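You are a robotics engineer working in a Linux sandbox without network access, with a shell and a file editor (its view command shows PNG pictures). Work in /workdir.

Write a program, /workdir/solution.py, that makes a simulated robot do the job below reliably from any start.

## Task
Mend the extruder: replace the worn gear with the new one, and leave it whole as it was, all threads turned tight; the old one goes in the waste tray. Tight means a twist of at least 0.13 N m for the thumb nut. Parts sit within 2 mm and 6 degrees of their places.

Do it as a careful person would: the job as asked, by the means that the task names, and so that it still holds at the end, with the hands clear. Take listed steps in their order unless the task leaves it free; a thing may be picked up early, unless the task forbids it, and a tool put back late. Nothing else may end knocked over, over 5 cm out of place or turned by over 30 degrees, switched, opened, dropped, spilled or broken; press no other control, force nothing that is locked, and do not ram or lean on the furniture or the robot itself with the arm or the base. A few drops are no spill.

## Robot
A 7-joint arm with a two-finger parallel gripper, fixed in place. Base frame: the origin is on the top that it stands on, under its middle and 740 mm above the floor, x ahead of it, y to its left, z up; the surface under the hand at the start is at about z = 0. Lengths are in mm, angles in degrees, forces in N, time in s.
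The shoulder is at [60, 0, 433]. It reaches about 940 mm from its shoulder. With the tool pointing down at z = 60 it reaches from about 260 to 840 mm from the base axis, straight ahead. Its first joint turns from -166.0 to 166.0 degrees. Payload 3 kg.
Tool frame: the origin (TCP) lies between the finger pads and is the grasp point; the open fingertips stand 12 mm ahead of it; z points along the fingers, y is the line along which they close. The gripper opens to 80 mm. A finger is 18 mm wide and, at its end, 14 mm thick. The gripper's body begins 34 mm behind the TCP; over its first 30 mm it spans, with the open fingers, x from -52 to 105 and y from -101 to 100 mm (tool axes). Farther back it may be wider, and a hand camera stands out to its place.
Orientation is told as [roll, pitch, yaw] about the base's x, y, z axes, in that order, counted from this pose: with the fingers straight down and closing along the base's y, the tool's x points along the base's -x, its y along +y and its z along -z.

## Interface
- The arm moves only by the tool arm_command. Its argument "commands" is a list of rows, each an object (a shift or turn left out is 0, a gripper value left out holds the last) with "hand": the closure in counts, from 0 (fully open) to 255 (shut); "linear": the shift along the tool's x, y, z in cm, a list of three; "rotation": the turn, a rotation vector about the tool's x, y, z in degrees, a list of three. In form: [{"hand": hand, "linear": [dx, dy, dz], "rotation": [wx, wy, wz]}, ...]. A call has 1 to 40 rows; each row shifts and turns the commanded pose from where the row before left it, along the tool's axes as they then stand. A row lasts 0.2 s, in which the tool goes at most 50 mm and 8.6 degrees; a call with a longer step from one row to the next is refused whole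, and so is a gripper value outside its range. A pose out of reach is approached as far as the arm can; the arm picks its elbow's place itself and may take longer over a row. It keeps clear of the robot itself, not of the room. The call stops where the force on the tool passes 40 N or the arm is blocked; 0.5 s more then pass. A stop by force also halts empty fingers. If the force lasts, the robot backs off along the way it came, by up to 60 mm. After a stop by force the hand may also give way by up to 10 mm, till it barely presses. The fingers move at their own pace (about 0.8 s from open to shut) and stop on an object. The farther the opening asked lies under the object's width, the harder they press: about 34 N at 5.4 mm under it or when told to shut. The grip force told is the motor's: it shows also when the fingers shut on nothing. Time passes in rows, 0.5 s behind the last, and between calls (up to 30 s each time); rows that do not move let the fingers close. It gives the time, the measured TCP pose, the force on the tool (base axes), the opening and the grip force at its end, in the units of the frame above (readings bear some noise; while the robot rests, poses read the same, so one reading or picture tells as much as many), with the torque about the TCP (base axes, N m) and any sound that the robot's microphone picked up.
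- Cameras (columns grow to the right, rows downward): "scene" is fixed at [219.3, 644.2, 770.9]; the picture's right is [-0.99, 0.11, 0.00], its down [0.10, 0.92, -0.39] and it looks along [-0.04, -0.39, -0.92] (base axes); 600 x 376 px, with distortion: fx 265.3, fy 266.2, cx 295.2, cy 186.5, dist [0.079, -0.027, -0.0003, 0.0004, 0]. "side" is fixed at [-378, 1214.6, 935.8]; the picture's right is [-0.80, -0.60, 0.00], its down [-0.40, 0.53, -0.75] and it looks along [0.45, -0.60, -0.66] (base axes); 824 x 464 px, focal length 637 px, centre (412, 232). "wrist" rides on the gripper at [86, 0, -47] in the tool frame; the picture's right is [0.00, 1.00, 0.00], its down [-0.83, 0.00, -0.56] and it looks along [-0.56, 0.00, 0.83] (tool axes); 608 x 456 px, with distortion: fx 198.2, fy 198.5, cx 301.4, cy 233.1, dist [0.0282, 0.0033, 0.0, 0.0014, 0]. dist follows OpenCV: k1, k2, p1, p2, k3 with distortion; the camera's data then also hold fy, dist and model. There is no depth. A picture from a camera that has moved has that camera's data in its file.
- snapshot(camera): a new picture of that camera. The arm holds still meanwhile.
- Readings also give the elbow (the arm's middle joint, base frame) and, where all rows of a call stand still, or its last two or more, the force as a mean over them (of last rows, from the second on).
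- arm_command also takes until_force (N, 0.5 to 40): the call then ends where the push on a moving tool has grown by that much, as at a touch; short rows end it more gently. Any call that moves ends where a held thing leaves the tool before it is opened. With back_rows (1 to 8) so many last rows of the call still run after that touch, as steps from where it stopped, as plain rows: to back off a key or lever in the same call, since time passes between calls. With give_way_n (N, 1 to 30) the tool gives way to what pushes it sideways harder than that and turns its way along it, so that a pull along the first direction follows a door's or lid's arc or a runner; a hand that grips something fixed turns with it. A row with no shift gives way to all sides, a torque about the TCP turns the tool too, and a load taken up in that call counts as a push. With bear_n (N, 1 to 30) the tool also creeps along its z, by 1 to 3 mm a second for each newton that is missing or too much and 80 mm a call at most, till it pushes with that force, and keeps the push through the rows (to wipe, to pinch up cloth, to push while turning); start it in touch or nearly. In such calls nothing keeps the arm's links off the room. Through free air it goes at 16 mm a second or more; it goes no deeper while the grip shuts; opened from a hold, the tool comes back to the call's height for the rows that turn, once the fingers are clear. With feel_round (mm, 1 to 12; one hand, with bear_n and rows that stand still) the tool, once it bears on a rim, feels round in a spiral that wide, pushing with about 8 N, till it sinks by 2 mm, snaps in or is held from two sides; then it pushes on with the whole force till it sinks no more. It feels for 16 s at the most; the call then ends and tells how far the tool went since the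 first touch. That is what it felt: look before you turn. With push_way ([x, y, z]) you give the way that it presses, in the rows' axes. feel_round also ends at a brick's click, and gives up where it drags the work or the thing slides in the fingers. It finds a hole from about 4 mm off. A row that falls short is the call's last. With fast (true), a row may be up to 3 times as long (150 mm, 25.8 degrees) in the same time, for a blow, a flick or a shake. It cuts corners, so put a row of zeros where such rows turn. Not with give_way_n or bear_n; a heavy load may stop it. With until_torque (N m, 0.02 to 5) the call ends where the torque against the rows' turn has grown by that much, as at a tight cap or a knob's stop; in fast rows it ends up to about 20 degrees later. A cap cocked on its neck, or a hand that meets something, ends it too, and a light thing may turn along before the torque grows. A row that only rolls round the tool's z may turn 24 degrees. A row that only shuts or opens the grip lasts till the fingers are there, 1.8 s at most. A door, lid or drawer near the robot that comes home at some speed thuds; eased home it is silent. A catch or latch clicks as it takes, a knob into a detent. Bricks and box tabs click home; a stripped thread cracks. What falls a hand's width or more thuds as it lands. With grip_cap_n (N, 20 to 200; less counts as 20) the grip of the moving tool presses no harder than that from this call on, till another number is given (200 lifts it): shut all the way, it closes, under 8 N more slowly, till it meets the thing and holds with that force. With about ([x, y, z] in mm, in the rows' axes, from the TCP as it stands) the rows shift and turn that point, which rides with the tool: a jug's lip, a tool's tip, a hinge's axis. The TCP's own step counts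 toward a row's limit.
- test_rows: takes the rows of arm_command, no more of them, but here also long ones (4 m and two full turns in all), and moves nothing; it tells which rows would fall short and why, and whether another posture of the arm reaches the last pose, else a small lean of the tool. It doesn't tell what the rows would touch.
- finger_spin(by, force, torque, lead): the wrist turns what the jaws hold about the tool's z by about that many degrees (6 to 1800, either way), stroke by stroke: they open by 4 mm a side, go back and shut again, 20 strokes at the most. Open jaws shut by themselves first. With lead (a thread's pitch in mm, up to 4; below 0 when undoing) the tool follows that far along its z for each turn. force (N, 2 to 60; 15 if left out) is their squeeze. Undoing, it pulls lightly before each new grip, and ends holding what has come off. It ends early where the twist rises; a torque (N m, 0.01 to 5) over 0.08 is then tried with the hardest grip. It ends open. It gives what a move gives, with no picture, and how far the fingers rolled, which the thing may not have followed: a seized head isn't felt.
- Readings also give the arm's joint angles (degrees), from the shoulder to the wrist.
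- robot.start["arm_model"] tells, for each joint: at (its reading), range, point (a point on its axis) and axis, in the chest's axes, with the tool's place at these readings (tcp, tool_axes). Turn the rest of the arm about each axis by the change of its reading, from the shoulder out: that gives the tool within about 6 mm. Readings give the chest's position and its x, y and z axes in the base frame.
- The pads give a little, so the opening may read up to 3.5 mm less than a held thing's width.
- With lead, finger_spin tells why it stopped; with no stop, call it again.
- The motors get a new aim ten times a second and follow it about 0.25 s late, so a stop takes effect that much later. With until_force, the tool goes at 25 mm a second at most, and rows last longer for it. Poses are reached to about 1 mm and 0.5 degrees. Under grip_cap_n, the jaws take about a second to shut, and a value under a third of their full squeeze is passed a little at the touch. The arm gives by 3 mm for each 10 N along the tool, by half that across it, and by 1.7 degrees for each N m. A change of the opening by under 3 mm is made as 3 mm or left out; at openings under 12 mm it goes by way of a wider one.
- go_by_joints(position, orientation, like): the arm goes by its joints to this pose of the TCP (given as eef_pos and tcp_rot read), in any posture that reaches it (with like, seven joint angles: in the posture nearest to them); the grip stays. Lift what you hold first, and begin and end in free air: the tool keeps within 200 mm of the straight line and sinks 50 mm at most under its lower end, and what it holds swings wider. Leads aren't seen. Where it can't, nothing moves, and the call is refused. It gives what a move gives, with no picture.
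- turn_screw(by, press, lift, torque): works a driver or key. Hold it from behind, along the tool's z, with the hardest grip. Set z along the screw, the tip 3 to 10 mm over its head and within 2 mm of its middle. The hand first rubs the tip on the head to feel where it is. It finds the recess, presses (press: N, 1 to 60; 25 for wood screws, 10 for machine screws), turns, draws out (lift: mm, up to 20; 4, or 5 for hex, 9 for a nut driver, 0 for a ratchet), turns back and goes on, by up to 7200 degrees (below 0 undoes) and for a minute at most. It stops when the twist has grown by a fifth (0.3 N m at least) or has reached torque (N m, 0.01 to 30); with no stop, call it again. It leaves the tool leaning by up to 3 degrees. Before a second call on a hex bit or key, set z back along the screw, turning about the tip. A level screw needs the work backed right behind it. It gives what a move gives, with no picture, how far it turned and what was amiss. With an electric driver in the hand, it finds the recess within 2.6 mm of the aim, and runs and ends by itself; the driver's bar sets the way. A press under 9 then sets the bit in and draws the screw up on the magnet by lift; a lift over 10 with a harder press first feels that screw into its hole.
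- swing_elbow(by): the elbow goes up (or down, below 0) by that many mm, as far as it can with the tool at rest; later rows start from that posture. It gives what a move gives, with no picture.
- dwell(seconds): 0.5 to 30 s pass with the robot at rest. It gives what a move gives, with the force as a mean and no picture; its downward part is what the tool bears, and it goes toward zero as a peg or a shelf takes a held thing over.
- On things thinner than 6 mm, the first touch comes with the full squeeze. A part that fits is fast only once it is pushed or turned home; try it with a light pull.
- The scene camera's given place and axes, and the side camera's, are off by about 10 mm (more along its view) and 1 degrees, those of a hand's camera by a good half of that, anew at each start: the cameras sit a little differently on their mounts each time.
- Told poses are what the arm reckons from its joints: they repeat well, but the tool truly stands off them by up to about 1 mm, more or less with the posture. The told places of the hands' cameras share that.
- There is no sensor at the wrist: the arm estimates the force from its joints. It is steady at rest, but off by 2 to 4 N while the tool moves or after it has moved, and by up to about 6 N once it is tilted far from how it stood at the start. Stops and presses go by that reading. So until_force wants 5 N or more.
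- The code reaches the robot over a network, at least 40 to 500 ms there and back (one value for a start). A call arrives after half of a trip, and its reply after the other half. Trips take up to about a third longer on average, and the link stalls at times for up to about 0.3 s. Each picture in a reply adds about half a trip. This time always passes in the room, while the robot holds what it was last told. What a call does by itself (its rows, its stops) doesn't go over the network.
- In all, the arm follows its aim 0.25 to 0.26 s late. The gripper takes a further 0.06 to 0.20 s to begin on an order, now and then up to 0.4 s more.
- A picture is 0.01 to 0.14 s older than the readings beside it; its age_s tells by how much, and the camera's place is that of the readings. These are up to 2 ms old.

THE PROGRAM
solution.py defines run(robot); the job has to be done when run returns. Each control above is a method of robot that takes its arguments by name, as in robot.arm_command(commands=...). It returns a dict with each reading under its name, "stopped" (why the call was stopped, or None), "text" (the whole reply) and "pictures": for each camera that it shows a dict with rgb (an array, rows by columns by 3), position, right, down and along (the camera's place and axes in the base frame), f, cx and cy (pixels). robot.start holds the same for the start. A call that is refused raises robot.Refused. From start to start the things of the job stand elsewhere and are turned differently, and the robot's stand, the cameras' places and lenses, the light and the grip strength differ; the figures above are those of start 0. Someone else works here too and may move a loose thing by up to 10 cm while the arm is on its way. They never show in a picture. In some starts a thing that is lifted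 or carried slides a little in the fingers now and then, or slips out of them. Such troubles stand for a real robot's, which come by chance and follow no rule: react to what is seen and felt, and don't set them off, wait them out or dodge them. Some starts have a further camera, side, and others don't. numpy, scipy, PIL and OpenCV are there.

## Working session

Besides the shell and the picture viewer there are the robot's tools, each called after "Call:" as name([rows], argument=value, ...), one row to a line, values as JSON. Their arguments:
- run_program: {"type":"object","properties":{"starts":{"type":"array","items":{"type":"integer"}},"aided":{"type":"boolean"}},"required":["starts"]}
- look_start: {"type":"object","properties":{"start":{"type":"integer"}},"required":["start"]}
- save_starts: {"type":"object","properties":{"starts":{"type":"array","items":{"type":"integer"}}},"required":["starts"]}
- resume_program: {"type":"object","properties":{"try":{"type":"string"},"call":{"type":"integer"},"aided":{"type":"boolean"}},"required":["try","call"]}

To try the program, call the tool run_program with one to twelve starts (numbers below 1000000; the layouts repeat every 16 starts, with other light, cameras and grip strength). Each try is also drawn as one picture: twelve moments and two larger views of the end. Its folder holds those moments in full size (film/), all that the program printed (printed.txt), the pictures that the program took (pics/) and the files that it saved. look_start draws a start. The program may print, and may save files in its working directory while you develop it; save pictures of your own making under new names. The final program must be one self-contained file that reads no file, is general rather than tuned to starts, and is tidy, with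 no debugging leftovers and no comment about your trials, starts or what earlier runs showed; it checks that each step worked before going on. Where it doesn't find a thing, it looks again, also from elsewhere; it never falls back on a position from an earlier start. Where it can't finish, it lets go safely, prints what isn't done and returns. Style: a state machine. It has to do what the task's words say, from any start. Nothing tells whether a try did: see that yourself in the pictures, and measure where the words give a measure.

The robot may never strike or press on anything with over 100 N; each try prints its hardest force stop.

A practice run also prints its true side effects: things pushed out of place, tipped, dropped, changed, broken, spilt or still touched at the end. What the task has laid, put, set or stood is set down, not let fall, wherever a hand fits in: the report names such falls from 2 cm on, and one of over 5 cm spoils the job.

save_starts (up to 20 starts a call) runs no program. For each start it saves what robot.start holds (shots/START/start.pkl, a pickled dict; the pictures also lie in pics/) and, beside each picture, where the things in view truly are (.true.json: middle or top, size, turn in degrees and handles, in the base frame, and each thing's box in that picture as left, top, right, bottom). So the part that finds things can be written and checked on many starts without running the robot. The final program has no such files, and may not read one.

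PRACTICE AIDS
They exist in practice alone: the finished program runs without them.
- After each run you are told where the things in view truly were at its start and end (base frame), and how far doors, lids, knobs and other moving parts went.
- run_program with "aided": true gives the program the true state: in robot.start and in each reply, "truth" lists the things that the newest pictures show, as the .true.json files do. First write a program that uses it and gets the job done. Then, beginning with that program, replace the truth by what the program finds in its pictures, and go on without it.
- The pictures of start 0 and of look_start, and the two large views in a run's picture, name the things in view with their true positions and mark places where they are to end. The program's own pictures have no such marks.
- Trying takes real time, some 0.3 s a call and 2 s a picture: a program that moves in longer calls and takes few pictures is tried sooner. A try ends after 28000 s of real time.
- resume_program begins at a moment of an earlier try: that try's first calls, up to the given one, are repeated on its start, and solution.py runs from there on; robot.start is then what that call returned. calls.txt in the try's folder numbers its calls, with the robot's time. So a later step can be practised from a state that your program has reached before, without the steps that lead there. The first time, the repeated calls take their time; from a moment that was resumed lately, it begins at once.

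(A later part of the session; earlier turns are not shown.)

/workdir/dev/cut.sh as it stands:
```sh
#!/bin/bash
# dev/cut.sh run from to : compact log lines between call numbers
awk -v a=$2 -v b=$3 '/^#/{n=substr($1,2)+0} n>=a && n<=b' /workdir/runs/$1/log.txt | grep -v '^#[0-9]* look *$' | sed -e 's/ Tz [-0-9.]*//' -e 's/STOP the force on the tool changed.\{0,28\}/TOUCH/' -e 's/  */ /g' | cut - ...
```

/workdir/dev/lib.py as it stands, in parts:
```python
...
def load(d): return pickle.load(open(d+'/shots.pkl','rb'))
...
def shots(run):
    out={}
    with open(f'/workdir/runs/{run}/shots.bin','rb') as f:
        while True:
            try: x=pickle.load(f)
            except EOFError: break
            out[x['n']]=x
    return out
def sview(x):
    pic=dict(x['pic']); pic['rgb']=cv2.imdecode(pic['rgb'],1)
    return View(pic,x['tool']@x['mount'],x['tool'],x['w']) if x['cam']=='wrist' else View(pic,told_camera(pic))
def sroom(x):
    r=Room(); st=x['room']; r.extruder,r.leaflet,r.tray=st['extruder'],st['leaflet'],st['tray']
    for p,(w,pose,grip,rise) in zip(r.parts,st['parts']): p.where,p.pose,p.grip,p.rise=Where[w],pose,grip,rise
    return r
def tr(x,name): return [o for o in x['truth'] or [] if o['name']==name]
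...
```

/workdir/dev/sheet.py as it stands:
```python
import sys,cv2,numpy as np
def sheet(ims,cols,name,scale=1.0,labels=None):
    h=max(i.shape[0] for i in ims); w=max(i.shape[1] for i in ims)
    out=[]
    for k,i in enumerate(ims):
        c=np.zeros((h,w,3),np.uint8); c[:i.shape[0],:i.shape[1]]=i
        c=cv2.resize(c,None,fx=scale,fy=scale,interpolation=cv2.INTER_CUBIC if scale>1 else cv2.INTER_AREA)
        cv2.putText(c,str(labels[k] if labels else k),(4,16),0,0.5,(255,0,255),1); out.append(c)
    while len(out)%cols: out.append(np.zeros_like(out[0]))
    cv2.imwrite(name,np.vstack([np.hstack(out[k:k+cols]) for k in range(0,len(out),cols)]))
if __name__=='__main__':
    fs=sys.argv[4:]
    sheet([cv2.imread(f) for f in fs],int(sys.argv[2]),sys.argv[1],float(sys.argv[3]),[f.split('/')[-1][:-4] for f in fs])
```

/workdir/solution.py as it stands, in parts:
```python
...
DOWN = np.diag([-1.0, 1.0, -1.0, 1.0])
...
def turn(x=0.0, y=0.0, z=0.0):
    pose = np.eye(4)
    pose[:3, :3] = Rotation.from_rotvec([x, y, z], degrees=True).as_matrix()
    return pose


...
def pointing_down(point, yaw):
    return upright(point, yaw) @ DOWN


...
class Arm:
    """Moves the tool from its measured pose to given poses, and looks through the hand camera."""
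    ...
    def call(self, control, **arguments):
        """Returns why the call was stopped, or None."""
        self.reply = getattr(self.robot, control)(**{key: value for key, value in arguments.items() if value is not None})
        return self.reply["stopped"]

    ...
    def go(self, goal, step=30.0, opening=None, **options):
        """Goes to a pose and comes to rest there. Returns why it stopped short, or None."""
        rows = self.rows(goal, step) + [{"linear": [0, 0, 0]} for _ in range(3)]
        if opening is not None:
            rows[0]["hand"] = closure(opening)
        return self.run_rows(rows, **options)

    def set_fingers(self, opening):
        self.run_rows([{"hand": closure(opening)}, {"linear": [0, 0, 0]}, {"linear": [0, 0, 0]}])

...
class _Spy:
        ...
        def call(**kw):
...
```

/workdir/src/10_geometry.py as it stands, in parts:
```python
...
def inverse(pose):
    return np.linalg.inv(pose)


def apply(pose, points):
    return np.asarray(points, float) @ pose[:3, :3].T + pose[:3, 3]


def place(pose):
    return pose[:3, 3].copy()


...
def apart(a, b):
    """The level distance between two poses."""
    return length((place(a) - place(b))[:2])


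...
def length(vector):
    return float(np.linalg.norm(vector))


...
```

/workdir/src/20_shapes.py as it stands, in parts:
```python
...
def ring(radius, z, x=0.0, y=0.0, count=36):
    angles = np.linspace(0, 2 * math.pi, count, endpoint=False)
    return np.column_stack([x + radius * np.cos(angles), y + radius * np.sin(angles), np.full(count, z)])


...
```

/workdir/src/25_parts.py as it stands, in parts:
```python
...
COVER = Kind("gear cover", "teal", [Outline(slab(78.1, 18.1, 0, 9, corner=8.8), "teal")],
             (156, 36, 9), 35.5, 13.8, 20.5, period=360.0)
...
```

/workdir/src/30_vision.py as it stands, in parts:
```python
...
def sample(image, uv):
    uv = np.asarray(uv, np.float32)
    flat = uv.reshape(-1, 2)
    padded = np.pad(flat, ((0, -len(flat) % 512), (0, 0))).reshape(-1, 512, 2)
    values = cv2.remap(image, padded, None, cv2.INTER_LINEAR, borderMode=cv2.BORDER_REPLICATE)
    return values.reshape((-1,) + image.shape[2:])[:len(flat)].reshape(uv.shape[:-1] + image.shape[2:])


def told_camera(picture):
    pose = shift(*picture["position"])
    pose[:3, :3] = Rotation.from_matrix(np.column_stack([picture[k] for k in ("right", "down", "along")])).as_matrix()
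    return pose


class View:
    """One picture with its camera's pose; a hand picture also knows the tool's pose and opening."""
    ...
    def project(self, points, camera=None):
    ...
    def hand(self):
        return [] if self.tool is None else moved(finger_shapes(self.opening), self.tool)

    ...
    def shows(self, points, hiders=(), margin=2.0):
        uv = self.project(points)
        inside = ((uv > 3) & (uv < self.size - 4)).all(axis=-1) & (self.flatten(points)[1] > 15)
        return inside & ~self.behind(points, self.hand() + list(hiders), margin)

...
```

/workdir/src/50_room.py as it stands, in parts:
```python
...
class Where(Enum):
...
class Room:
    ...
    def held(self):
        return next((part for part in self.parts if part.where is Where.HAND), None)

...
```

```bash
cd /workdir && bash dev/cut.sh 015_start14 112 162 190 | grep -v "^==\|^!! there" | head -80
```

```text
#113 arm 5 t538 p 164.6 725.2 149.7 r 0.0 0.0 89.7 F -0.1 -0.8 -0.6 w 35.9 0.0 
#114 arm 24 t543 p 45.0 304.5 149.8 r -0.3 0.2 -105.3 F -0.8 0.4 -0.1 w 47.6 0.2 
#115 arm 6 15 t548 p 45.2 304.9 69.5 r 0.3 -0.2 -105.3 F -0.2 0.5 1.3 w 47.6 0.1 new[(-54,300,11,-3,0)]
 spot new gear [-53.2 300.61 0. ] 176.0 0.7
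#117 arm 6 t550 p 45.0 304.9 149.9 r 0.3 -0.2 -105.3 F 0.2 -0.1 -0.4 w 47.6 0.1 
#118 arm 7 t552 p -53.0 300.2 150.5 r -0.1 0.0 -90.2 F -0.9 -1.1 0.4 w 47.6 0.0 
#119 arm 6 15 t556 p -52.9 300.5 69.4 r -0.1 0.0 -90.2 F -0.2 -0.8 1.1 w 47.6 0.1 
 spot new gear [-54.03 300.26 0. ] 101.4 0.9
#121 arm 11 10 t559 p -53.6 300.9 29.7 r 0.0 0.0 -90.2 F -0.6 -1.2 1.1 w 47.6 0.0 
#122 arm 5 10 t561 p -54.2 299.8 24.9 r -0.1 0.0 -90.2 F -0.6 -1.3 1.6 w 47.6 0.1 
#123 arm 3 t563 p -54.2 299.8 24.8 r -0.1 0.0 -90.2 F -0.6 -1.3 1.6 w 25.0 38.6 
 grip new gear [ 0.46 0. 24.8 ] lean [0.1 0. ] yaw -168.4 1
 held new gear [ 1.09 0.28 24.84] lean [0.43 3.74] yaw -167.7 0.95
#125 arm 8 t565 p -54.2 300.1 149.4 r 0.0 0.0 -90.2 F 0.2 -1.0 0.5 w 25.0 38.8 new[(-54,300,136,-3,0)]
#126 arm 27 t571 p 132.3 494.5 150.1 r -0.4 -0.1 86.3 F -1.3 -1.0 0.5 w 24.6 38.9 new[(132,495,136,167,0)]
 track [133.44 474.88 0.11] -90.2 0.73
 held new gear [-0.05 0.09 25.13] lean [0.86 2.58] yaw -174.5 0.91
#128 arm 8 10 t574 p 133.5 492.9 125.5 r 0.1 0.1 85.4 F -0.5 -0.4 0.3 w 24.6 39.3 new[(133,493,112,166,0)]
#129 arm 5 10 t575 p 133.9 493.9 120.7 r 0.1 0.1 85.9 F -0.6 -0.3 0.5 w 24.6 39.2 new[(134,494,107,166,0)]
 held new gear [ 0.07 -0.02 24.9 ] lean [0.63 2.04] yaw -174.7 0.87
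#131 arm 27 7.0 t580 p 133.5 493.2 98.4 r -0.4 0.0 85.4 F -0.5 -0.2 1.5 w 24.6 38.5 STOP stopped in row 19: the force on the tool changed by as much new[(133,493,84,165,3)]
blocked 9.5
#132 arm 3 10 4 t585 p 133.8 493.1 98.3 r -0.1 -1.0 85.6 F -1.3 0.3 1.2 w 24.6 38.6 STOP stopped in row 3: it sank and bears again, or is held from t {'the tool went since the first touch': 
rise 9.4
#133 arm 5 t587 p 133.9 493.3 149.4 r -0.1 -0.9 85.6 F 0.7 -0.7 -0.4 w 24.6 39.5 new[(134,493,136,163,2)]
!! the new gear did not go on
 track [133.52 474.77 0.2 ] -90.2 0.74
 held new gear [ 1.1 0.23 24.79] lean [1.12 5.99] yaw -162.2 0.91
#135 arm 8 10 t589 p 133.1 493.4 126.1 r -0.3 0.1 85.6 F -0.2 -1.2 0.2 w 24.6 39.0 new[(133,493,112,163,3)]
#136 arm 5 10 t591 p 133.3 493.9 119.6 r 0.2 0.2 85.6 F -0.7 -0.9 0.5 w 24.6 39.3 new[(133,493,106,163,4)]
 held new gear [ 1.69 0.14 24.25] lean [0.96 5.87] yaw -162.2 0.89
#138 arm 26 7.0 t594 p 133.5 493.6 103.1 r 0.2 0.2 85.6 F -0.8 -0.1 1.3 w 24.6 39.3 STOP stopped in row 13: the force on the tool changed by as much new[(133,493,90,163,4)]
blocked 14.1
#139 arm 3 10 4 t602 p 133.7 493.0 88.8 r 0.0 -1.3 82.1 F -0.7 -0.4 1.9 w 24.6 38.4 STOP stopped in row 3: it sank and bears again, or is held from t {'the tool went since the first touch': 
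rise -0.2
#140 arm 3 t604 p 133.7 493.0 88.8 r 0.0 -1.3 82.1 F -0.6 0.0 0.5 w 47.6 0.0 new[(133,493,75,159,0)]
#141 arm 6 t605 p 134.0 492.8 149.2 r 0.0 -1.2 82.1 F -1.4 0.2 -0.1 w 47.6 0.1 
#142 arm 13 t608 p -61.6 696.2 150.5 r -0.2 0.0 89.8 F -0.2 -1.7 1.1 w 57.3 0.1 
#143 arm 7 15 t614 p -60.9 696.4 58.5 r 0.3 0.0 89.8 F 0.2 -1.3 1.5 w 57.3 0.0 
 spot gear cover [-60.84 695.93 0. ] -90.1 1.0
#145 arm 11 10 t616 p -60.7 695.8 18.5 r -0.2 0.1 89.8 F 0.1 0.3 1.6 w 57.3 0.0 
#146 arm 4 10 t618 p -60.9 695.6 14.0 r -0.2 0.1 90.3 F 0.3 0.0 1.2 w 57.3 0.0 
#147 arm 3 t620 p -60.9 695.6 14.1 r -0.2 0.1 90.3 F 0.3 0.1 1.2 w 35.1 38.8 
 grip gear cover [-0.35 0. 14.1 ] lean [ 0.2 -0.1] yaw 179.6 1
 held gear cover [-0.98 -0.02 14.37] lean [ 0.3 -0.03] yaw 179.7 0.89
#149 arm 8 t622 p -60.2 694.8 150.6 r -0.2 -0.2 90.3 F -0.9 -0.6 -0.3 w 18.3 0.1 STOP stopped in row 6: the held thing left the tool; the commande cover[(-60,696,7,-90,0)]
!! the arm was stopped: stopped in row 6: the held thing left the tool; the commanded pose is now the measured one
#150 arm 12 t624 p 83.0 474.8 150.2 r -0.2 -0.1 90.3 F -0.9 -0.4 0.2 w 0.0 27.4 cover[(-60,696,5,-90,0)]
!! the gear cover slipped out of the fingers
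#151 arm 3 t626 p 82.9 474.8 150.2 r -0.2 -0.1 90.3 F -0.9 -0.3 0.2 w 45.2 0.0 
#152 arm 3 t627 p 82.9 474.8 150.2 r -0.2 -0.1 90.3 F -0.9 -0.3 0.1 w 45.2 0.0 
#153 arm 3 t629 p 82.9 474.8 150.2 r -0.2 -0.1 90.3 F -0.9 -0.3 0.1 w 45.2 0.1 
#154 arm 3 t630 p 82.9 474.8 150.2 r -0.2 -0.1 90.3 F -1.0 -0.3 0.2 w 45.2 0.0 
#155 arm 3 t631 p 82.9 474.8 150.2 r -0.2 -0.1 90.3 F -0.9 -0.3 0.2 w 45.2 0.0 
#156 arm 3 t632 p 82.9 474.8 150.2 r -0.2 -0.1 90.3 F -1.0 -0.3 0.1 w 45.2 0.1 
#157 arm 3 t634 p 82.9 474.8 150.2 r -0.2 -0.1 90.3 F -1.0 -0.3 0.2 w 45.2 0.0 
#158 arm 3 t635 p 82.9 474.8 150.2 r -0.2 -0.1 90.3 F -1.0 -0.3 0.1 w 45.2 0.1 
#159 arm 3 t636 p 82.9 474.8 150.2 r -0.2 -0.1 90.3 F -0.9 -0.4 0.2 w 45.2 0.1 
#160 arm 3 t637 p 82.9 474.8 150.2 r -0.2 -0.1 90.3 F -1.0 -0.3 0.1 w 45.2 0.2 
#161 arm 3 t638 p 82.9 474.8 150.2 r -0.2 -0.1 90.3 F -1.0 -0.3 0.2 w 45.2 0.1 
#162 arm 3 t640 p 82.9 474.8 150.2 r -0.2 -0.1 90.3 F -1.0 -0.3 0.2 w 45.2 0.0 
```

```bash
cd /workdir && sed -n '212,252p' runs/015_start3/log.txt | grep -v '^#[0-9]* look *$\|^==' | sed -e 's/STOP stopped in row \([0-9]*\): the force on the tool changed by as much/TOUCH\1/' | cut -c1-330; cd dev; cat > t16.py <<'E'
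from lib import *
S=shots('015_start3'); ks=[k for k,x in S.items() if sroom(x).held and sroom(x).held.kind is COVER]; print(ks)
ims=[]
for k in ks[3:6]:
    v=sview(S[k]); im=np.clip(v.rgb[...,::-1]*170,0,255).astype(np.uint8); ims.append(im[:,120:490])
sheet(ims,3,'/workdir/v/a.png',1.2)
E
python3 t16.py
```

```text
#139 arm 7 t586 p -113.0 683.2 149.4 r -0.1 -0.1 89.9 F 0.2 1.9 0.1 Tz -0.07 w 57.8 0.0   
#140 arm 4 t587 p -111.8 663.8 150.5 r -0.1 -0.1 90.4 F 1.0 0.9 0.8 Tz 0.01 w 57.8 0.1   
#141 arm 7 15 t592 p -112.5 664.2 58.4 r 0.2 0.1 90.0 F 0.4 1.3 0.2 Tz 0.12 w 57.8 0.1   
    spot gear cover [-112.09  664.38    0.  ] -90.0 1.0
#143 arm 11 10 t595 p -111.7 664.1 19.7 r 0.2 0.2 90.0 F 0.1 0.7 -0.2 Tz 0.18 w 57.8 0.1   
#144 arm 5 10 t596 p -112.7 664.8 13.5 r -0.2 -0.2 90.0 F 0.5 -0.2 0.7 Tz 0.22 w 57.8 0.0   
#145 arm 3 t598 p -112.6 664.9 13.7 r -0.2 -0.2 90.0 F 0.4 -0.4 0.9 Tz 0.2 w 35.0 44.7   cover[(-113,665,5,-90,0)]
    grip gear cover [ 0.57  0.   13.7 ] lean [0.2 0.2] yaw 180.0 1
    held gear cover [ 0.5  -0.13 13.82] lean [-0.05  0.1 ] yaw -180.0 0.99
#147 arm 8 t600 p -112.1 664.7 150.0 r -0.2 -0.1 90.0 F 0.6 -0.1 0.2 Tz -0.07 w 34.8 44.9   cover[(-112,664,137,-90,0)]
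#148 arm 12 t603 p 83.7 524.5 150.1 r -0.2 -0.1 90.0 F -0.1 0.7 -0.2 Tz -0.06 w 34.8 45.0   cover[(84,524,137,-90,0)]
    track [133.46 524.23   0.06] -90.1 0.71
    held gear cover [ 0.45 -0.11 18.25] lean [0.03 0.2 ] yaw 179.9 0.87
#150 arm 5 t605 p 133.4 524.5 149.7 r 0.0 -0.5 89.6 F 0.8 0.0 -0.3 Tz -0.1 w 34.8 45.1   cover[(133,524,136,-90,0)]
#151 arm 8 10 t607 p 133.5 525.0 128.9 r -0.3 -0.1 90.1 F 0.1 0.2 0.9 Tz 0.04 w 34.8 45.0   cover[(134,524,115,-90,0)]
#152 arm 5 10 t609 p 133.7 524.5 123.4 r -0.3 -0.1 90.1 F 0.1 1.1 0.4 Tz 0.18 w 34.8 44.8   cover[(134,524,110,-90,0)]
    held gear cover [ 0.95 -0.07 18.12] lean [0.33 0.15] yaw 179.9 0.82
#154 arm 21 7.0 t612 p 133.5 525.4 104.4 r 0.0 -0.4 89.6 F -0.3 1.3 1.3 Tz 0.06 w 34.8 44.9 TOUCH16   cover[(134,525,91,-90,0)]
blocked 4.1
#155 arm 3 10 4 t618 p 134.1 524.7 104.3 r 0.3 -0.7 89.5 F -0.3 1.7 0.8 Tz 0.03 w 34.8 44.7 STOP stopped in row 3: it sank and bears again, or is held from t {'the tool went since the first touch': [1.0, -0.5, -0.1]} cover[(134,524,91,-90,0)]
rise 4.0
#156 arm 5 t620 p 133.9 524.2 149.8 r 0.3 -0.7 89.5 F -0.3 0.8 -0.8 Tz -0.03 w 34.8 45.0   cover[(134,524,137,-90,0)]
!! the gear cover did not go on
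#157 arm 5 t621 p 83.9 525.0 149.9 r -0.1 -0.3 90.0 F 0.3 -0.6 -0.1 Tz 0.02 w 34.8 45.2   cover[(84,524,137,-90,0)]
    track [133.28 524.38   0.06] -90.1 0.69
    held gear cover [ 0.52 -0.11 18.13] lean [0.09 0.65] yaw -180.0 0.87
#159 arm 5 t623 p 133.5 524.9 150.3 r -0.4 0.1 89.6 F 0.8 0.8 0.3 Tz -0.08 w 34.8 44.8   cover[(134,525,137,-90,1)]
#160 arm 8 10 t625 p 132.9 525.5 128.4 r -0.1 -0.3 90.1 F 0.5 0.5 -1.1 Tz 0.05 w 34.8 45.0   cover[(133,525,115,-90,0)]
#161 arm 4 10 t627 p 133.4 525.0 124.2 r -0.1 -0.3 90.1 F 0.6 -0.1 -0.2 Tz 0.11 w 34.8 44.8   cover[(134,524,111,-90,0)]
    held gear cover [ 0.94 -0.09 17.98] lean [0.23 0.62] yaw 180.0 0.84
[85, 88, 146, 149, 153, 158, 162, 168, 172, 177, 181, 187, 191, 196, 200, 205, 209, 214, 218, 223, 227]
```

View /workdir/v/a.png

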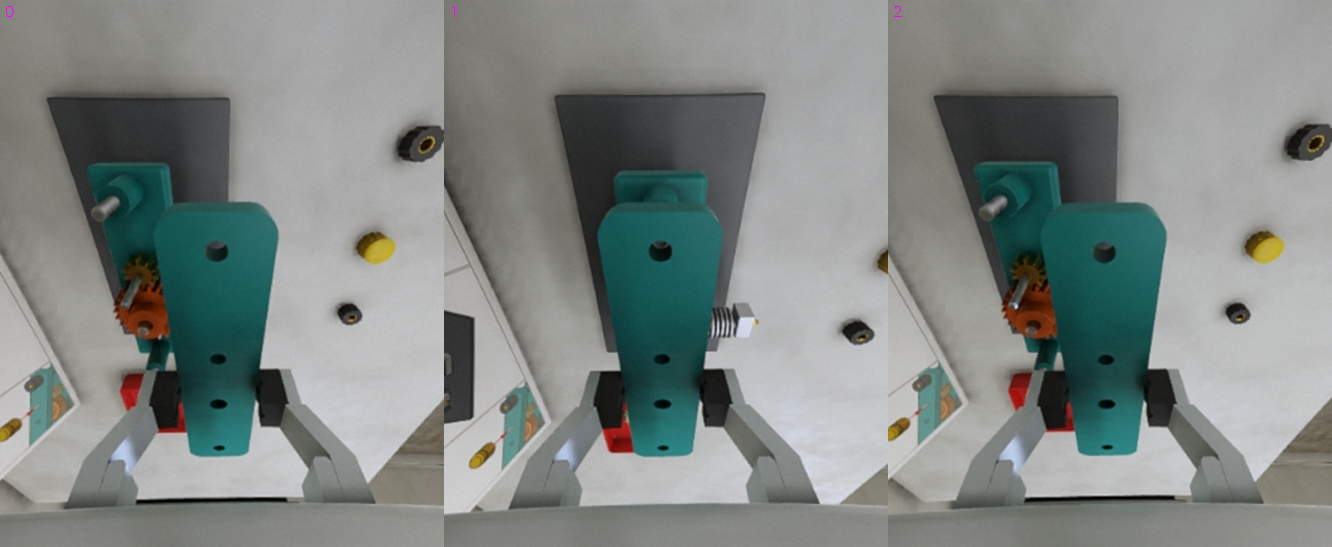

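```bash
cd /workdir/dev && cat > slides.py <<'E'
from lib import *
import os
for d in sorted(glob.glob('/workdir/runs/%s_*'%sys.argv[1])):
    run=os.path.basename(d); S=shots(run); out=[]
    for k,x in S.items():
        r=sroom(x); h=r.held
        if not h: continue
        c=[o for o in tr(x,h.kind.name)]
        if not c: continue
        o=min(c,key=lambda o:length(np.array(o['centre'])-place(x['tool'])))
        p=apply(inverse(x['tool']),o['centre'])-apply(h.grip,(0,0,h.kind.size[2]/2))
        if length(p)>2.2 or o.get('tilt',0)>2.5: out.append(f"{k} {h.kind.name.split()[-1]} {np.round(p).astype(int)} t{o.get('tilt',0):.0f} w{x['w']}")
    print(run,'; '.join(out[:7]))
E
python3 slides.py 015; python3 slides.py 013; cd ..; grep -h -A3 "left the tool" runs/015_start8/log.txt | cut -c1-250; grep -h -B8 "^blocked [89]" runs/015_start{2,6,7,10,11}/log.txt | grep "==\|blocked" | tr '\n' ' '
```

```text
015_start10 107 gear [0 0 0] t10 w24.8; 146 cover [0 0 3] t0 w35.0; 152 cover [-1  0  2] t0 w35.0; 156 cover [-1  0  2] t0 w35.0
015_start11 
015_start12 68 nut [ 1 -2 -1] t0 w21.1; 109 gear [-1 -2  0] t16 w24.7
015_start13 107 gear [-1  1  0] t10 w24.7
015_start14 137 gear [0 0 0] t4 w24.6
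015_start15 
015_start2 108 gear [0 1 0] t10 w24.8
015_start3 149 cover [0 0 4] t0 w34.8; 153 cover [0 0 4] t0 w34.8; 158 cover [1 0 4] t0 w34.8; 162 cover [ 1 -1  4] t0 w34.8; 168 cover [0 0 4] t1 w34.8; 172 cover [ 0 -1  4] t1 w34.8; 177 cover [0 0 3] t0 w34.8
015_start6 
015_start7 108 gear [-2  0  1] t11 w24.8
015_start8 88 cover [0 0 6] t0 w35.0
015_start9 
013_start1 
013_start2 
013_start3 
013_start4 101 gear [0 0 1] t10 w24.8
013_start5 
013_start6 
#236 arm 10 t1020 p 188.4 466.7 149.6 r 0.4 0.1 90.4 F -1.1 0.4 1.1 Tz -0.19 w 0.0 22.4 STOP stopped in row 4: the held thing left the tool; the commande {'heard': 'thud'} knob[(153,470,9,-45,0)]
!! the feed knob slipped out of the fingers
== RECOVER feed knob
#237 arm 3 t1022 p 188.3 466.9 149.7 r 0.3 0.1 90.4 F -0.9 0.7 1.0 Tz -0.19 w 44.8 0.0   
blocked 8.6 blocked 8.8 blocked 8.0 
```

```bash
cd /workdir && ls runs/015_start9/film; python3 -c "
import cv2,glob,numpy as np
fs=sorted(glob.glob('runs/015_start14/film/*'))
print(cv2.imread(fs[0]).shape)
ims=[cv2.imread(f) for f in (fs[1],fs[4],fs[9],fs[-1])]
h=min(i.shape[0] for i in ims); ims=[cv2.resize(i,(int(i.shape[1]*h/i.shape[0]),h)) for i in ims]
w=min(i.shape[1] for i in ims); ims=[i[:,:w] for i in ims]
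im=np.vstack([np.hstack(ims[:2]),np.hstack(ims[2:])]); s=1400/im.shape[1]
cv2.imwrite('v/a.png',cv2.resize(im,None,fx=s,fy=s,interpolation=cv2.INTER_AREA))"
```

```text
00_0s.png
01_17s.png
02_32s.png
03_47s.png
04_59s.png
05_132s.png
06_239s.png
07_270s.png
08_416s.png
09_472s.png
10_530s.png
11_572s.png
(400, 640, 3)
```

View /workdir/v/a.png

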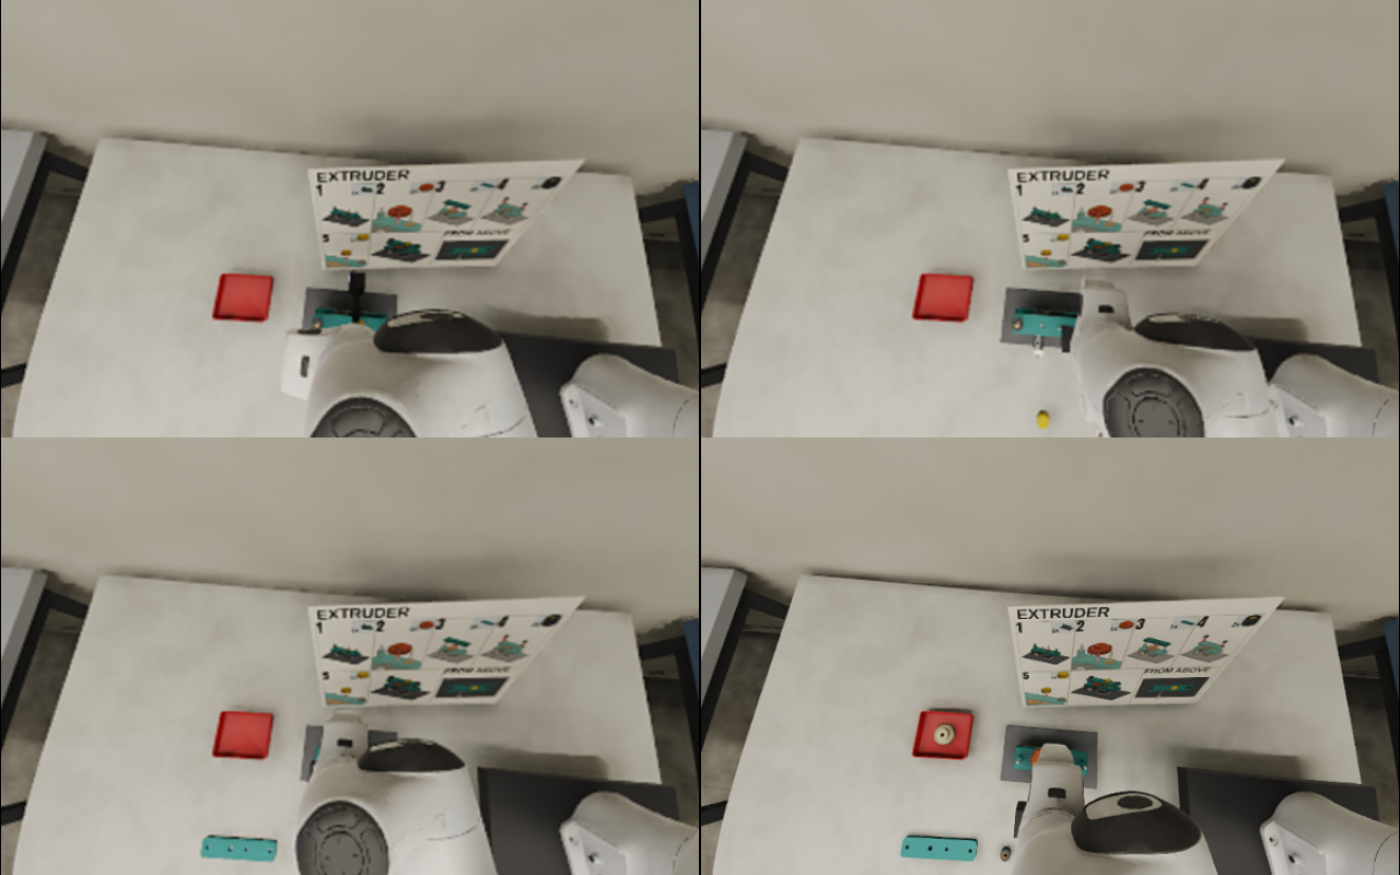

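```bash
cd /workdir && cat > dev/e12.py <<'E'
import pickle
def run(robot):
    arm=Arm(robot); out=[]
    cam=robot.start['pictures']['scene']
    eye=np.array(cam['position']); along=np.array(cam['along'])
    p=eye+along*290; p[0]-=0
    arm.go(pointing_down((p[0]-60,p[1]-60,p[2]),0))
    for roll in (0,90,180):
        # tool z horizontal-ish, square to the camera's view
        z=np.array(cam['down'])*1.0
        x=-along; y=np.cross(z,x)
        T=np.eye(4); T[:3,:3]=np.column_stack([x,y,z]); T[:3,:3]=Rotation.from_matrix(T[:3,:3]).as_matrix(); T[:3,3]=p+z*70
        T=T@turn(z=roll)
        e=Rotation.from_matrix((T@DOWN)[:3,:3]).as_euler('xyz',degrees=True)
        try:
            arm.call('go_by_joints',position=place(T).tolist(),orientation=e.tolist())
        except robot.Refused as err: print('refused',roll); continue
        arm.set_fingers(45)
        out.append((arm.tool,arm.opening,robot.snapshot(camera='scene')['pictures']['scene']))
    pickle.dump(out,open('hand.pkl','wb'))
E
cat src/[1-4]*.py dev/e12.py > solution.py
```

```text
(no output)
```

Call:
run_program(starts=[0])

```text
start 0: the program ran to its end; ended at 27 s after 10 calls; force stops 0; side effects: none; picture: runs/016_start0/film.png
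truly, at the start (base frame, mm): new gear middle [220.0, 251.0, 11.0], turned 8.0 degrees; gear cover middle [234.0, 525.0, 91.0], turned -90.0 degrees; thumb nut middle [234.0, 591.0, 102.0], turned -90.0 degrees; thumb nut middle [234.0, 459.0, 102.0], turned -90.0 degrees; feed knob middle [234.0, 509.0, 105.0], turned -90.0 degrees; worn gear middle [234.0, 543.0, 75.0], turned -82.0 degrees; scrap top [264.0, 775.0, 4.0], turned -90.0 degrees; geared extruder middle [229.0, 525.0, 53.0], turned -90.0 degrees
truly, at the end (base frame, mm): new gear middle [220.0, 251.0, 11.0], turned 8.0 degrees; gear cover middle [234.0, 525.0, 91.0], turned -90.0 degrees; thumb nut middle [234.0, 591.0, 102.0], turned -90.0 degrees; thumb nut middle [234.0, 459.0, 102.0], turned -90.0 degrees; feed knob middle [234.0, 509.0, 105.0], turned -90.0 degrees; worn gear middle [234.0, 543.0, 75.0], turned -82.0 degrees; scrap top [264.0, 775.0, 4.0], turned -90.0 degrees
```

```bash
cd /workdir/dev && cat > t17.py <<'E'
from lib import *
out=pickle.load(open('/workdir/runs/016_start0/hand.pkl','rb')); ims=[]
for T,w,pic in out:
    v=View(pic,told_camera(pic))
    # rectify on the plane through the TCP that faces the camera
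    ax=0 if abs(T[:3,0]@v.pose[:3,2])<0.5 else 1
    a,b=np.meshgrid(np.linspace(-150,150,600),np.linspace(-230,40,540))
    P=np.zeros(a.shape+(3,)); P[...,ax]=a; P[...,2]=b
    im=np.clip(sample(v.rgb,v.project(apply(T,P)))[...,::-1]*190,0,255).astype(np.uint8).copy()
    for t in range(-150,151,50): cv2.line(im,(int((t+150)*2),0),(int((t+150)*2),540),(0,200,0),1); cv2.putText(im,'%s%d'%('xy'[ax],t),(int((t+150)*2)+2,535),0,0.4,(0,0,255))
    for t in (0,-34,-64,-100,-150,-200): cv2.line(im,(0,int((t+230)*2)),(600,int((t+230)*2)),(0,200,0),1); cv2.putText(im,str(t),(2,int((t+230)*2)),0,0.4,(0,0,255))
    ims.append(im); print(apply(inverse(T),place(v.pose)))
sheet(ims,3,'/workdir/v/a.png',0.87)
E
python3 t17.py
```

```text
[289.92  -0.07 -70.19]
[  -0.42 -290.23  -70.49]
[-290.11   -0.44  -70.26]
```

View /workdir/v/a.png

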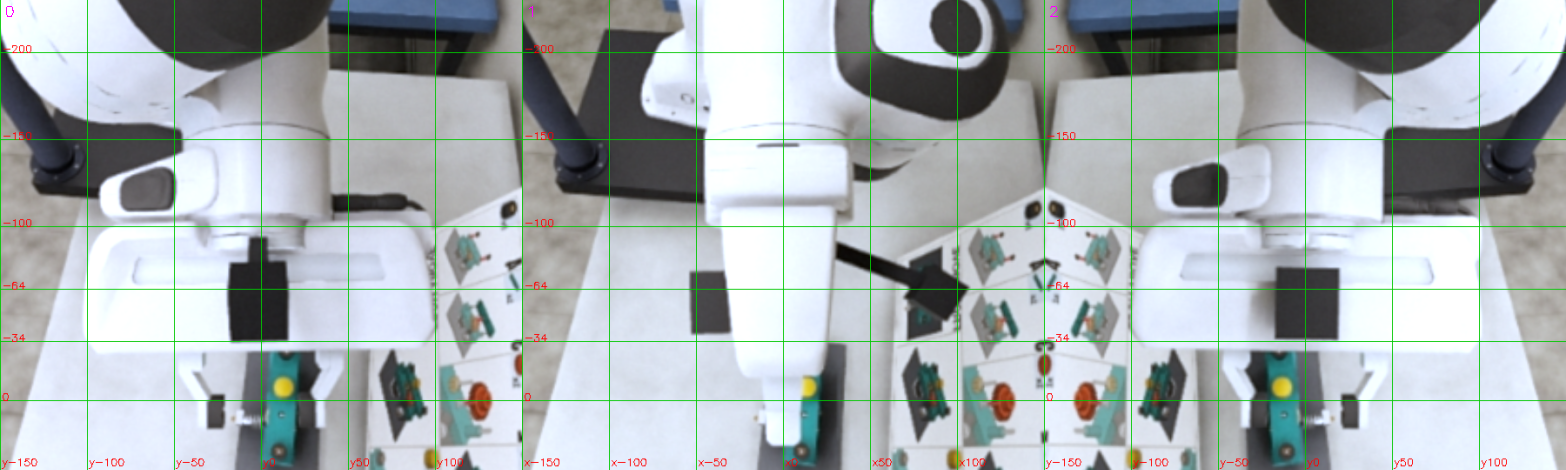

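```bash
cd /workdir && awk '/== UNSCREW/{c++} c==1' runs/015_start15/log.txt | head -12 | grep -v '^#[0-9]* look *$' | cut -c1-300; echo; awk '/== SCREW_ON/{c++} c==1' runs/015_start15/log.txt | head -36 | grep -v '^#[0-9]* look *$\|track' | sed -e 's/ F [-0-9. ]* Tz/ Tz/' | cut -c1-270; grep -h "^twist" runs/015_*/log.txt | cut -c1-17 | tr '\n' ' '
```

```text
== UNSCREW thumb nut
#36 fin 0 -900 -1.0 30 t128 p 233.6 408.9 112.0 r 0.9 0.0 -89.9 F -1.2 -0.1 -0.3 Tz -0.18 w 34.3 0.0  {'fingers rolled': -900.0, 'strokes': 6} nut[(234,409,105,89,0)] worn[(234,493,75,-83,0)]
    track [233.16 474.86  -0.26] -89.6 0.99
    nut on thread [233.57 408.94  97.93] -89.6 0.54
#38 arm 4 15 t130 p 233.6 409.1 112.0 r 0.0 0.0 -89.9 F -0.3 0.1 -0.5 Tz -0.12 w 34.3 0.1   
#39 fin 0 -900 -1.0 30 t203 p 233.4 408.8 114.3 r 0.2 0.2 -90.3 F 0.2 0.1 -1.2 Tz -0.23 w 34.3 0.0  {'fingers rolled': -900.0, 'strokes': 6} nut[(234,409,107,-92,0)]
    track [233.04 474.72  -0.32] -89.7 0.99
    nut on thread [233.36 408.83 100.25] -89.7 0.61
#41 arm 4 15 t205 p 233.4 408.7 114.3 r 0.2 0.2 -90.3 F 0.4 0.0 -1.1 Tz -0.21 w 34.3 0.1   
#42 fin 0 -900 -1.0 30 t235 p 233.6 409.2 120.6 r 0.2 0.0 -60.2 F 1.1 -0.4 -0.7 Tz 0.0 w 21.1 27.6 STOP it has come off its thread and is still held {'fingers rolled': -390.0, 'strokes': 3} nut[(234,409,113,-62,0)]

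== SCREW_ON thumb nut
#161 fin 0 900 1.0 30 0.2 t687 p 233.2 408.4 113.2 r -0.4 -0.1 89.7 Tz -0.11 w 33.1 0.1  {'fingers rolled': 900.0, 'strokes': 7} new[(234,493,75,-38,0)] nut[(233,409,106,-93,0)]
    nut on thread [233.25 408.64  98.69] -89.7 0.61
#163 arm 4 15 t688 p 233.4 408.7 112.7 r 0.1 0.1 89.7 Tz -0.09 w 33.1 0.0   
#164 fin 0 900 1.0 30 0.2 t750 p 233.1 408.5 109.5 r 0.3 0.4 89.4 Tz -0.09 w 34.3 0.1  {'fingers rolled': 900.0, 'strokes': 7} nut[(233,409,103,86,0)]
    nut on thread [233.13 408.6   96.12] -89.7 0.59
#166 arm 4 15 t752 p 233.0 408.5 109.6 r -0.1 0.2 89.4 Tz -0.07 w 34.3 0.0   
#167 fin 0 900 1.0 30 0.2 t790 p 232.9 408.5 109.4 r 0.1 -0.3 116.2 Tz -0.01 w 33.9 0.1 STOP the twist at the wrist rose to the torque asked for {'fingers rolled': 393.0, 'strokes': 5} nut[(233,408,102,71,0)] extruder[(228,474,53,-90,0)]
    nut on thread [233.25 408.59  95.3 ] -89.8 0.38
#169 arm 4 15 t791 p 232.9 408.5 109.4 r 0.1 -0.3 116.2 Tz -0.01 w 33.9 0.2   
== TIGHTEN thumb nut
#170 arm 5 15 t793 p 233.2 408.3 109.6 r 0.1 0.1 130.3 Tz 0.01 w 33.9 0.0   
    nut on thread [233.31 408.42  95.37] -89.7 0.67
#172 arm 4 15 t794 p 233.2 408.3 109.6 r 0.1 0.1 130.3 Tz 0.01 w 33.9 0.1   
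#173 arm 3 t796 p 233.2 408.5 109.5 r 0.1 0.1 124.5 Tz -0.06 w 33.9 0.1   
#174 arm 3 t797 p 233.5 408.7 109.2 r -0.3 0.2 118.2 Tz -0.09 w 33.9 0.0   
#175 arm 3 t798 p 232.9 408.9 109.1 r -0.2 0.2 112.3 Tz -0.17 w 33.9 0.0   
#176 arm 3 t800 p 232.8 408.9 109.1 r -0.2 0.2 112.4 Tz -0.11 w 20.7 34.8   
#177 arm 3 t801 p 232.9 408.9 109.1 r 0.0 0.2 106.6 Tz 0.15 w 20.7 35.4   nut[(233,408,102,65,0)]
#178 arm 3 t802 p 233.0 408.9 109.0 r -0.1 0.2 100.8 Tz 0.24 w 20.7 35.2   nut[(233,408,102,59,0)]
#179 arm 3 t803 p 233.0 408.9 109.0 r -0.1 0.1 94.8 Tz 0.36 w 21.1 34.7   nut[(233,408,102,54,0)]
#180 arm 3 t804 p 233.1 409.0 109.0 r 0.0 0.1 89.0 Tz 0.32 w 21.1 34.6   nut[(233,408,102,50,0)]
#181 arm 3 t806 p 233.2 409.2 109.0 r 0.0 -0.1 82.8 Tz 0.11 w 21.1 34.7   
#182 arm 3 t807 p 233.2 409.0 109.0 r 0.0 -0.1 76.6 Tz -0.01 w 21.1 34.6   
#183 arm 3 t808 p 233.3 408.9 109.0 r 0.0 0.0 70.5 Tz 0.08 w 21.1 35.3   nut[(233,408,102,49,0)]
#184 arm 3 t809 p 233.3 408.8 109.0 r 0.0 0.0 64.7 Tz 0.05 w 20.7 35.1   
twist -0.107 0.162 [0.15, 0.24, 0.36, 0.32, 0.11, -0.01, 0.08, 0.05]
#185 arm 3 t811 p 233.3 408.8 109.0 r 0.0 0.0 64.1 Tz -0.03 w 35.9 0.0   
twist 0.033 0.193 twist -0.003 0.20 twist -0.023 0.19 twist -0.023 0.20 twist 0.047 0.205 twist 0.033 0.189 twist -0.057 0.14 twist -0.060 0.16 twist -0.107 0.16 twist -0.140 0.07 twist -0.073 0.29 twist -0.057 0.22 twist 0.073 0.259 twist -0.063 0.26 twist 0.060 0.360 twist 0.173 0.287 twist 0.030 0.179 twist 0.083 0.290 twist -0.063 0.15 twist -0.157 0.05 
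```

```bash
cd /workdir && grep -h "^twist" runs/015_*/log.txt runs/013_*/log.txt | python3 -c "
import sys,numpy as np
for l in sys.stdin:
    i=float(l.split()[1]); v=np.array(eval(l[l.index('['):]))-i; print(np.round(v*100).astype(int))"; grep -h "heard" runs/01[35]_*/log.txt | grep -o "'heard': '[^']*'" | sort | uniq -c; grep -h "nut on thread" runs/015_*/log.txt | awk '{print $NF}' | sort -n | awk '{a[NR]=$1} END{print a[1],a[int(NR*0.05)],a[int(NR*.2)],a[int(NR/2)],a[NR]}'
```

```text
[19 23 23 13  9  5 16 22]
[25 10  7  8 12 27 36 36]
[20 27 24 18 21 11  9 39]
[15 27 30 37 10 29  5 27]
[19  3 -2 30 12 24 27 11]
[-4 15 38 19 39 16 10 -6]
[ 6 30 42 40 24 -2  5 19]
[31 19 32 30 25 11 16 18]
[26 35 47 43 22 10 19 16]
[16 19 36 26 37 17  7 15]
[31 27 32 54 49 32 36 28]
[ 20  13  20  35  52  40  55 -11]
[11 37 15 22 28 22 24 -8]
[22 24 51 35 40 35 35 21]
[24 38 26 56 45 12 31  8]
[10  9 32 21  4 15  8 -5]
[ 7 13 22 40 13 18  0  6]
[13 30 15 19 29 28 25  9]
[21  6 28 17 36 16 16 31]
[ 1 30 34 29 27 21 17 15]
[-1 19 24  8 15 -1 15 29]
[  5   9  28  27  16  13   3 -12]
[14 43 40 56 36 11  9 41]
[ 7 26 30 33 13 27 17 34]
     17 'heard': 'pop'
     11 'heard': 'snap'
      4 'heard': 'thud'
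0.32 0.44 0.59 0.65 0.78
```

```bash
cd /workdir/dev && cat > t18.py <<'E'
from lib import *
import os
# colour statistics of the worn gear and the knob in many pictures
acc={'worn':[], 'knob':[], 'table':[]}; ims=[]
for d in sorted(glob.glob('/workdir/runs/015_*')):
    S=shots(os.path.basename(d))
    for k,x in S.items():
        r=sroom(x)
        if r.worn.where is Where.HAND: P=x['tool']@r.worn.grip; tag='held'
        elif r.worn.where is Where.TRAY and apart(r.worn.pose,x['tool'])<60: P=r.worn.pose; tag='tray'
        else: continue
        v=sview(x); pts=apply(P,np.vstack([ring(9,22),ring(17,11)])); ok=v.shows(pts)
        c=sample(v.rgb,v.project(pts[ok]))+0.03
        acc['worn'].append(c)
        if tag=='tray' : 
            u=v.project(apply(P,(0,0,11))).astype(int); im=np.clip(v.rgb[...,::-1]*170,0,255).astype(np.uint8); ims.append(cv2.resize(im[u[1]-50:u[1]+50,u[0]-50:u[0]+50],None,fx=1.3,fy=1.3))
        print(d[-2:],tag,np.median(c[:,0]).round(2),np.median(c[:,1]/c[:,0]).round(2),np.median(c[:,2]/c[:,0]).round(2),end=' | ') if d[-1] in '23' else 0
    x=S[list(S)[20]]; v=sview(x); c=cv2.GaussianBlur(v.rgb,(0,0),0.7)[20:200:4,::4].reshape(-1,3)+0.03; c=c[(np.ptp(c,axis=1)<0.3*c.max(1))&(c.max(1)>0.3)]; acc['table'].append(c)
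print()
for k in ('worn','table'):
    q=np.vstack(acc[k]); pc=[1,5,25,50,75,95,99]
    print(k,'r',np.percentile(q[:,0],pc),'g/r',np.percentile(q[:,1]/q[:,0],pc),'b/r',np.percentile(q[:,2]/q[:,0],pc))
sheet(ims,12,'/workdir/v/a.png',1)
E
python3 t18.py
```

```text
12 held 0.39 0.92 0.73 | 12 held 0.48 0.91 0.72 | 12 tray 0.85 0.94 0.78 | 13 held 0.55 0.94 0.74 | 13 held 0.53 0.94 0.75 | 13 tray 1.01 0.96 0.84 | t2 held 0.5 0.93 0.75 | t2 held 0.46 0.92 0.73 | t2 tray 0.95 0.93 0.78 | t3 held 0.49 0.91 0.71 | t3 held 0.47 0.92 0.72 | t3 tray 0.98 0.95 0.79 | 
worn r [0.12 0.27 0.43 0.58 0.87 0.99 1.03] g/r [0.8  0.87 0.9  0.92 0.94 0.96 0.97] b/r [0.57 0.66 0.71 0.74 0.78 0.82 0.85]
table r [0.3  0.35 0.73 0.92 1.03 1.07 1.09] g/r [0.95 0.97 0.99 1.   1.   1.02 1.05] b/r [0.9  0.92 0.96 1.   1.01 1.06 1.12]
```

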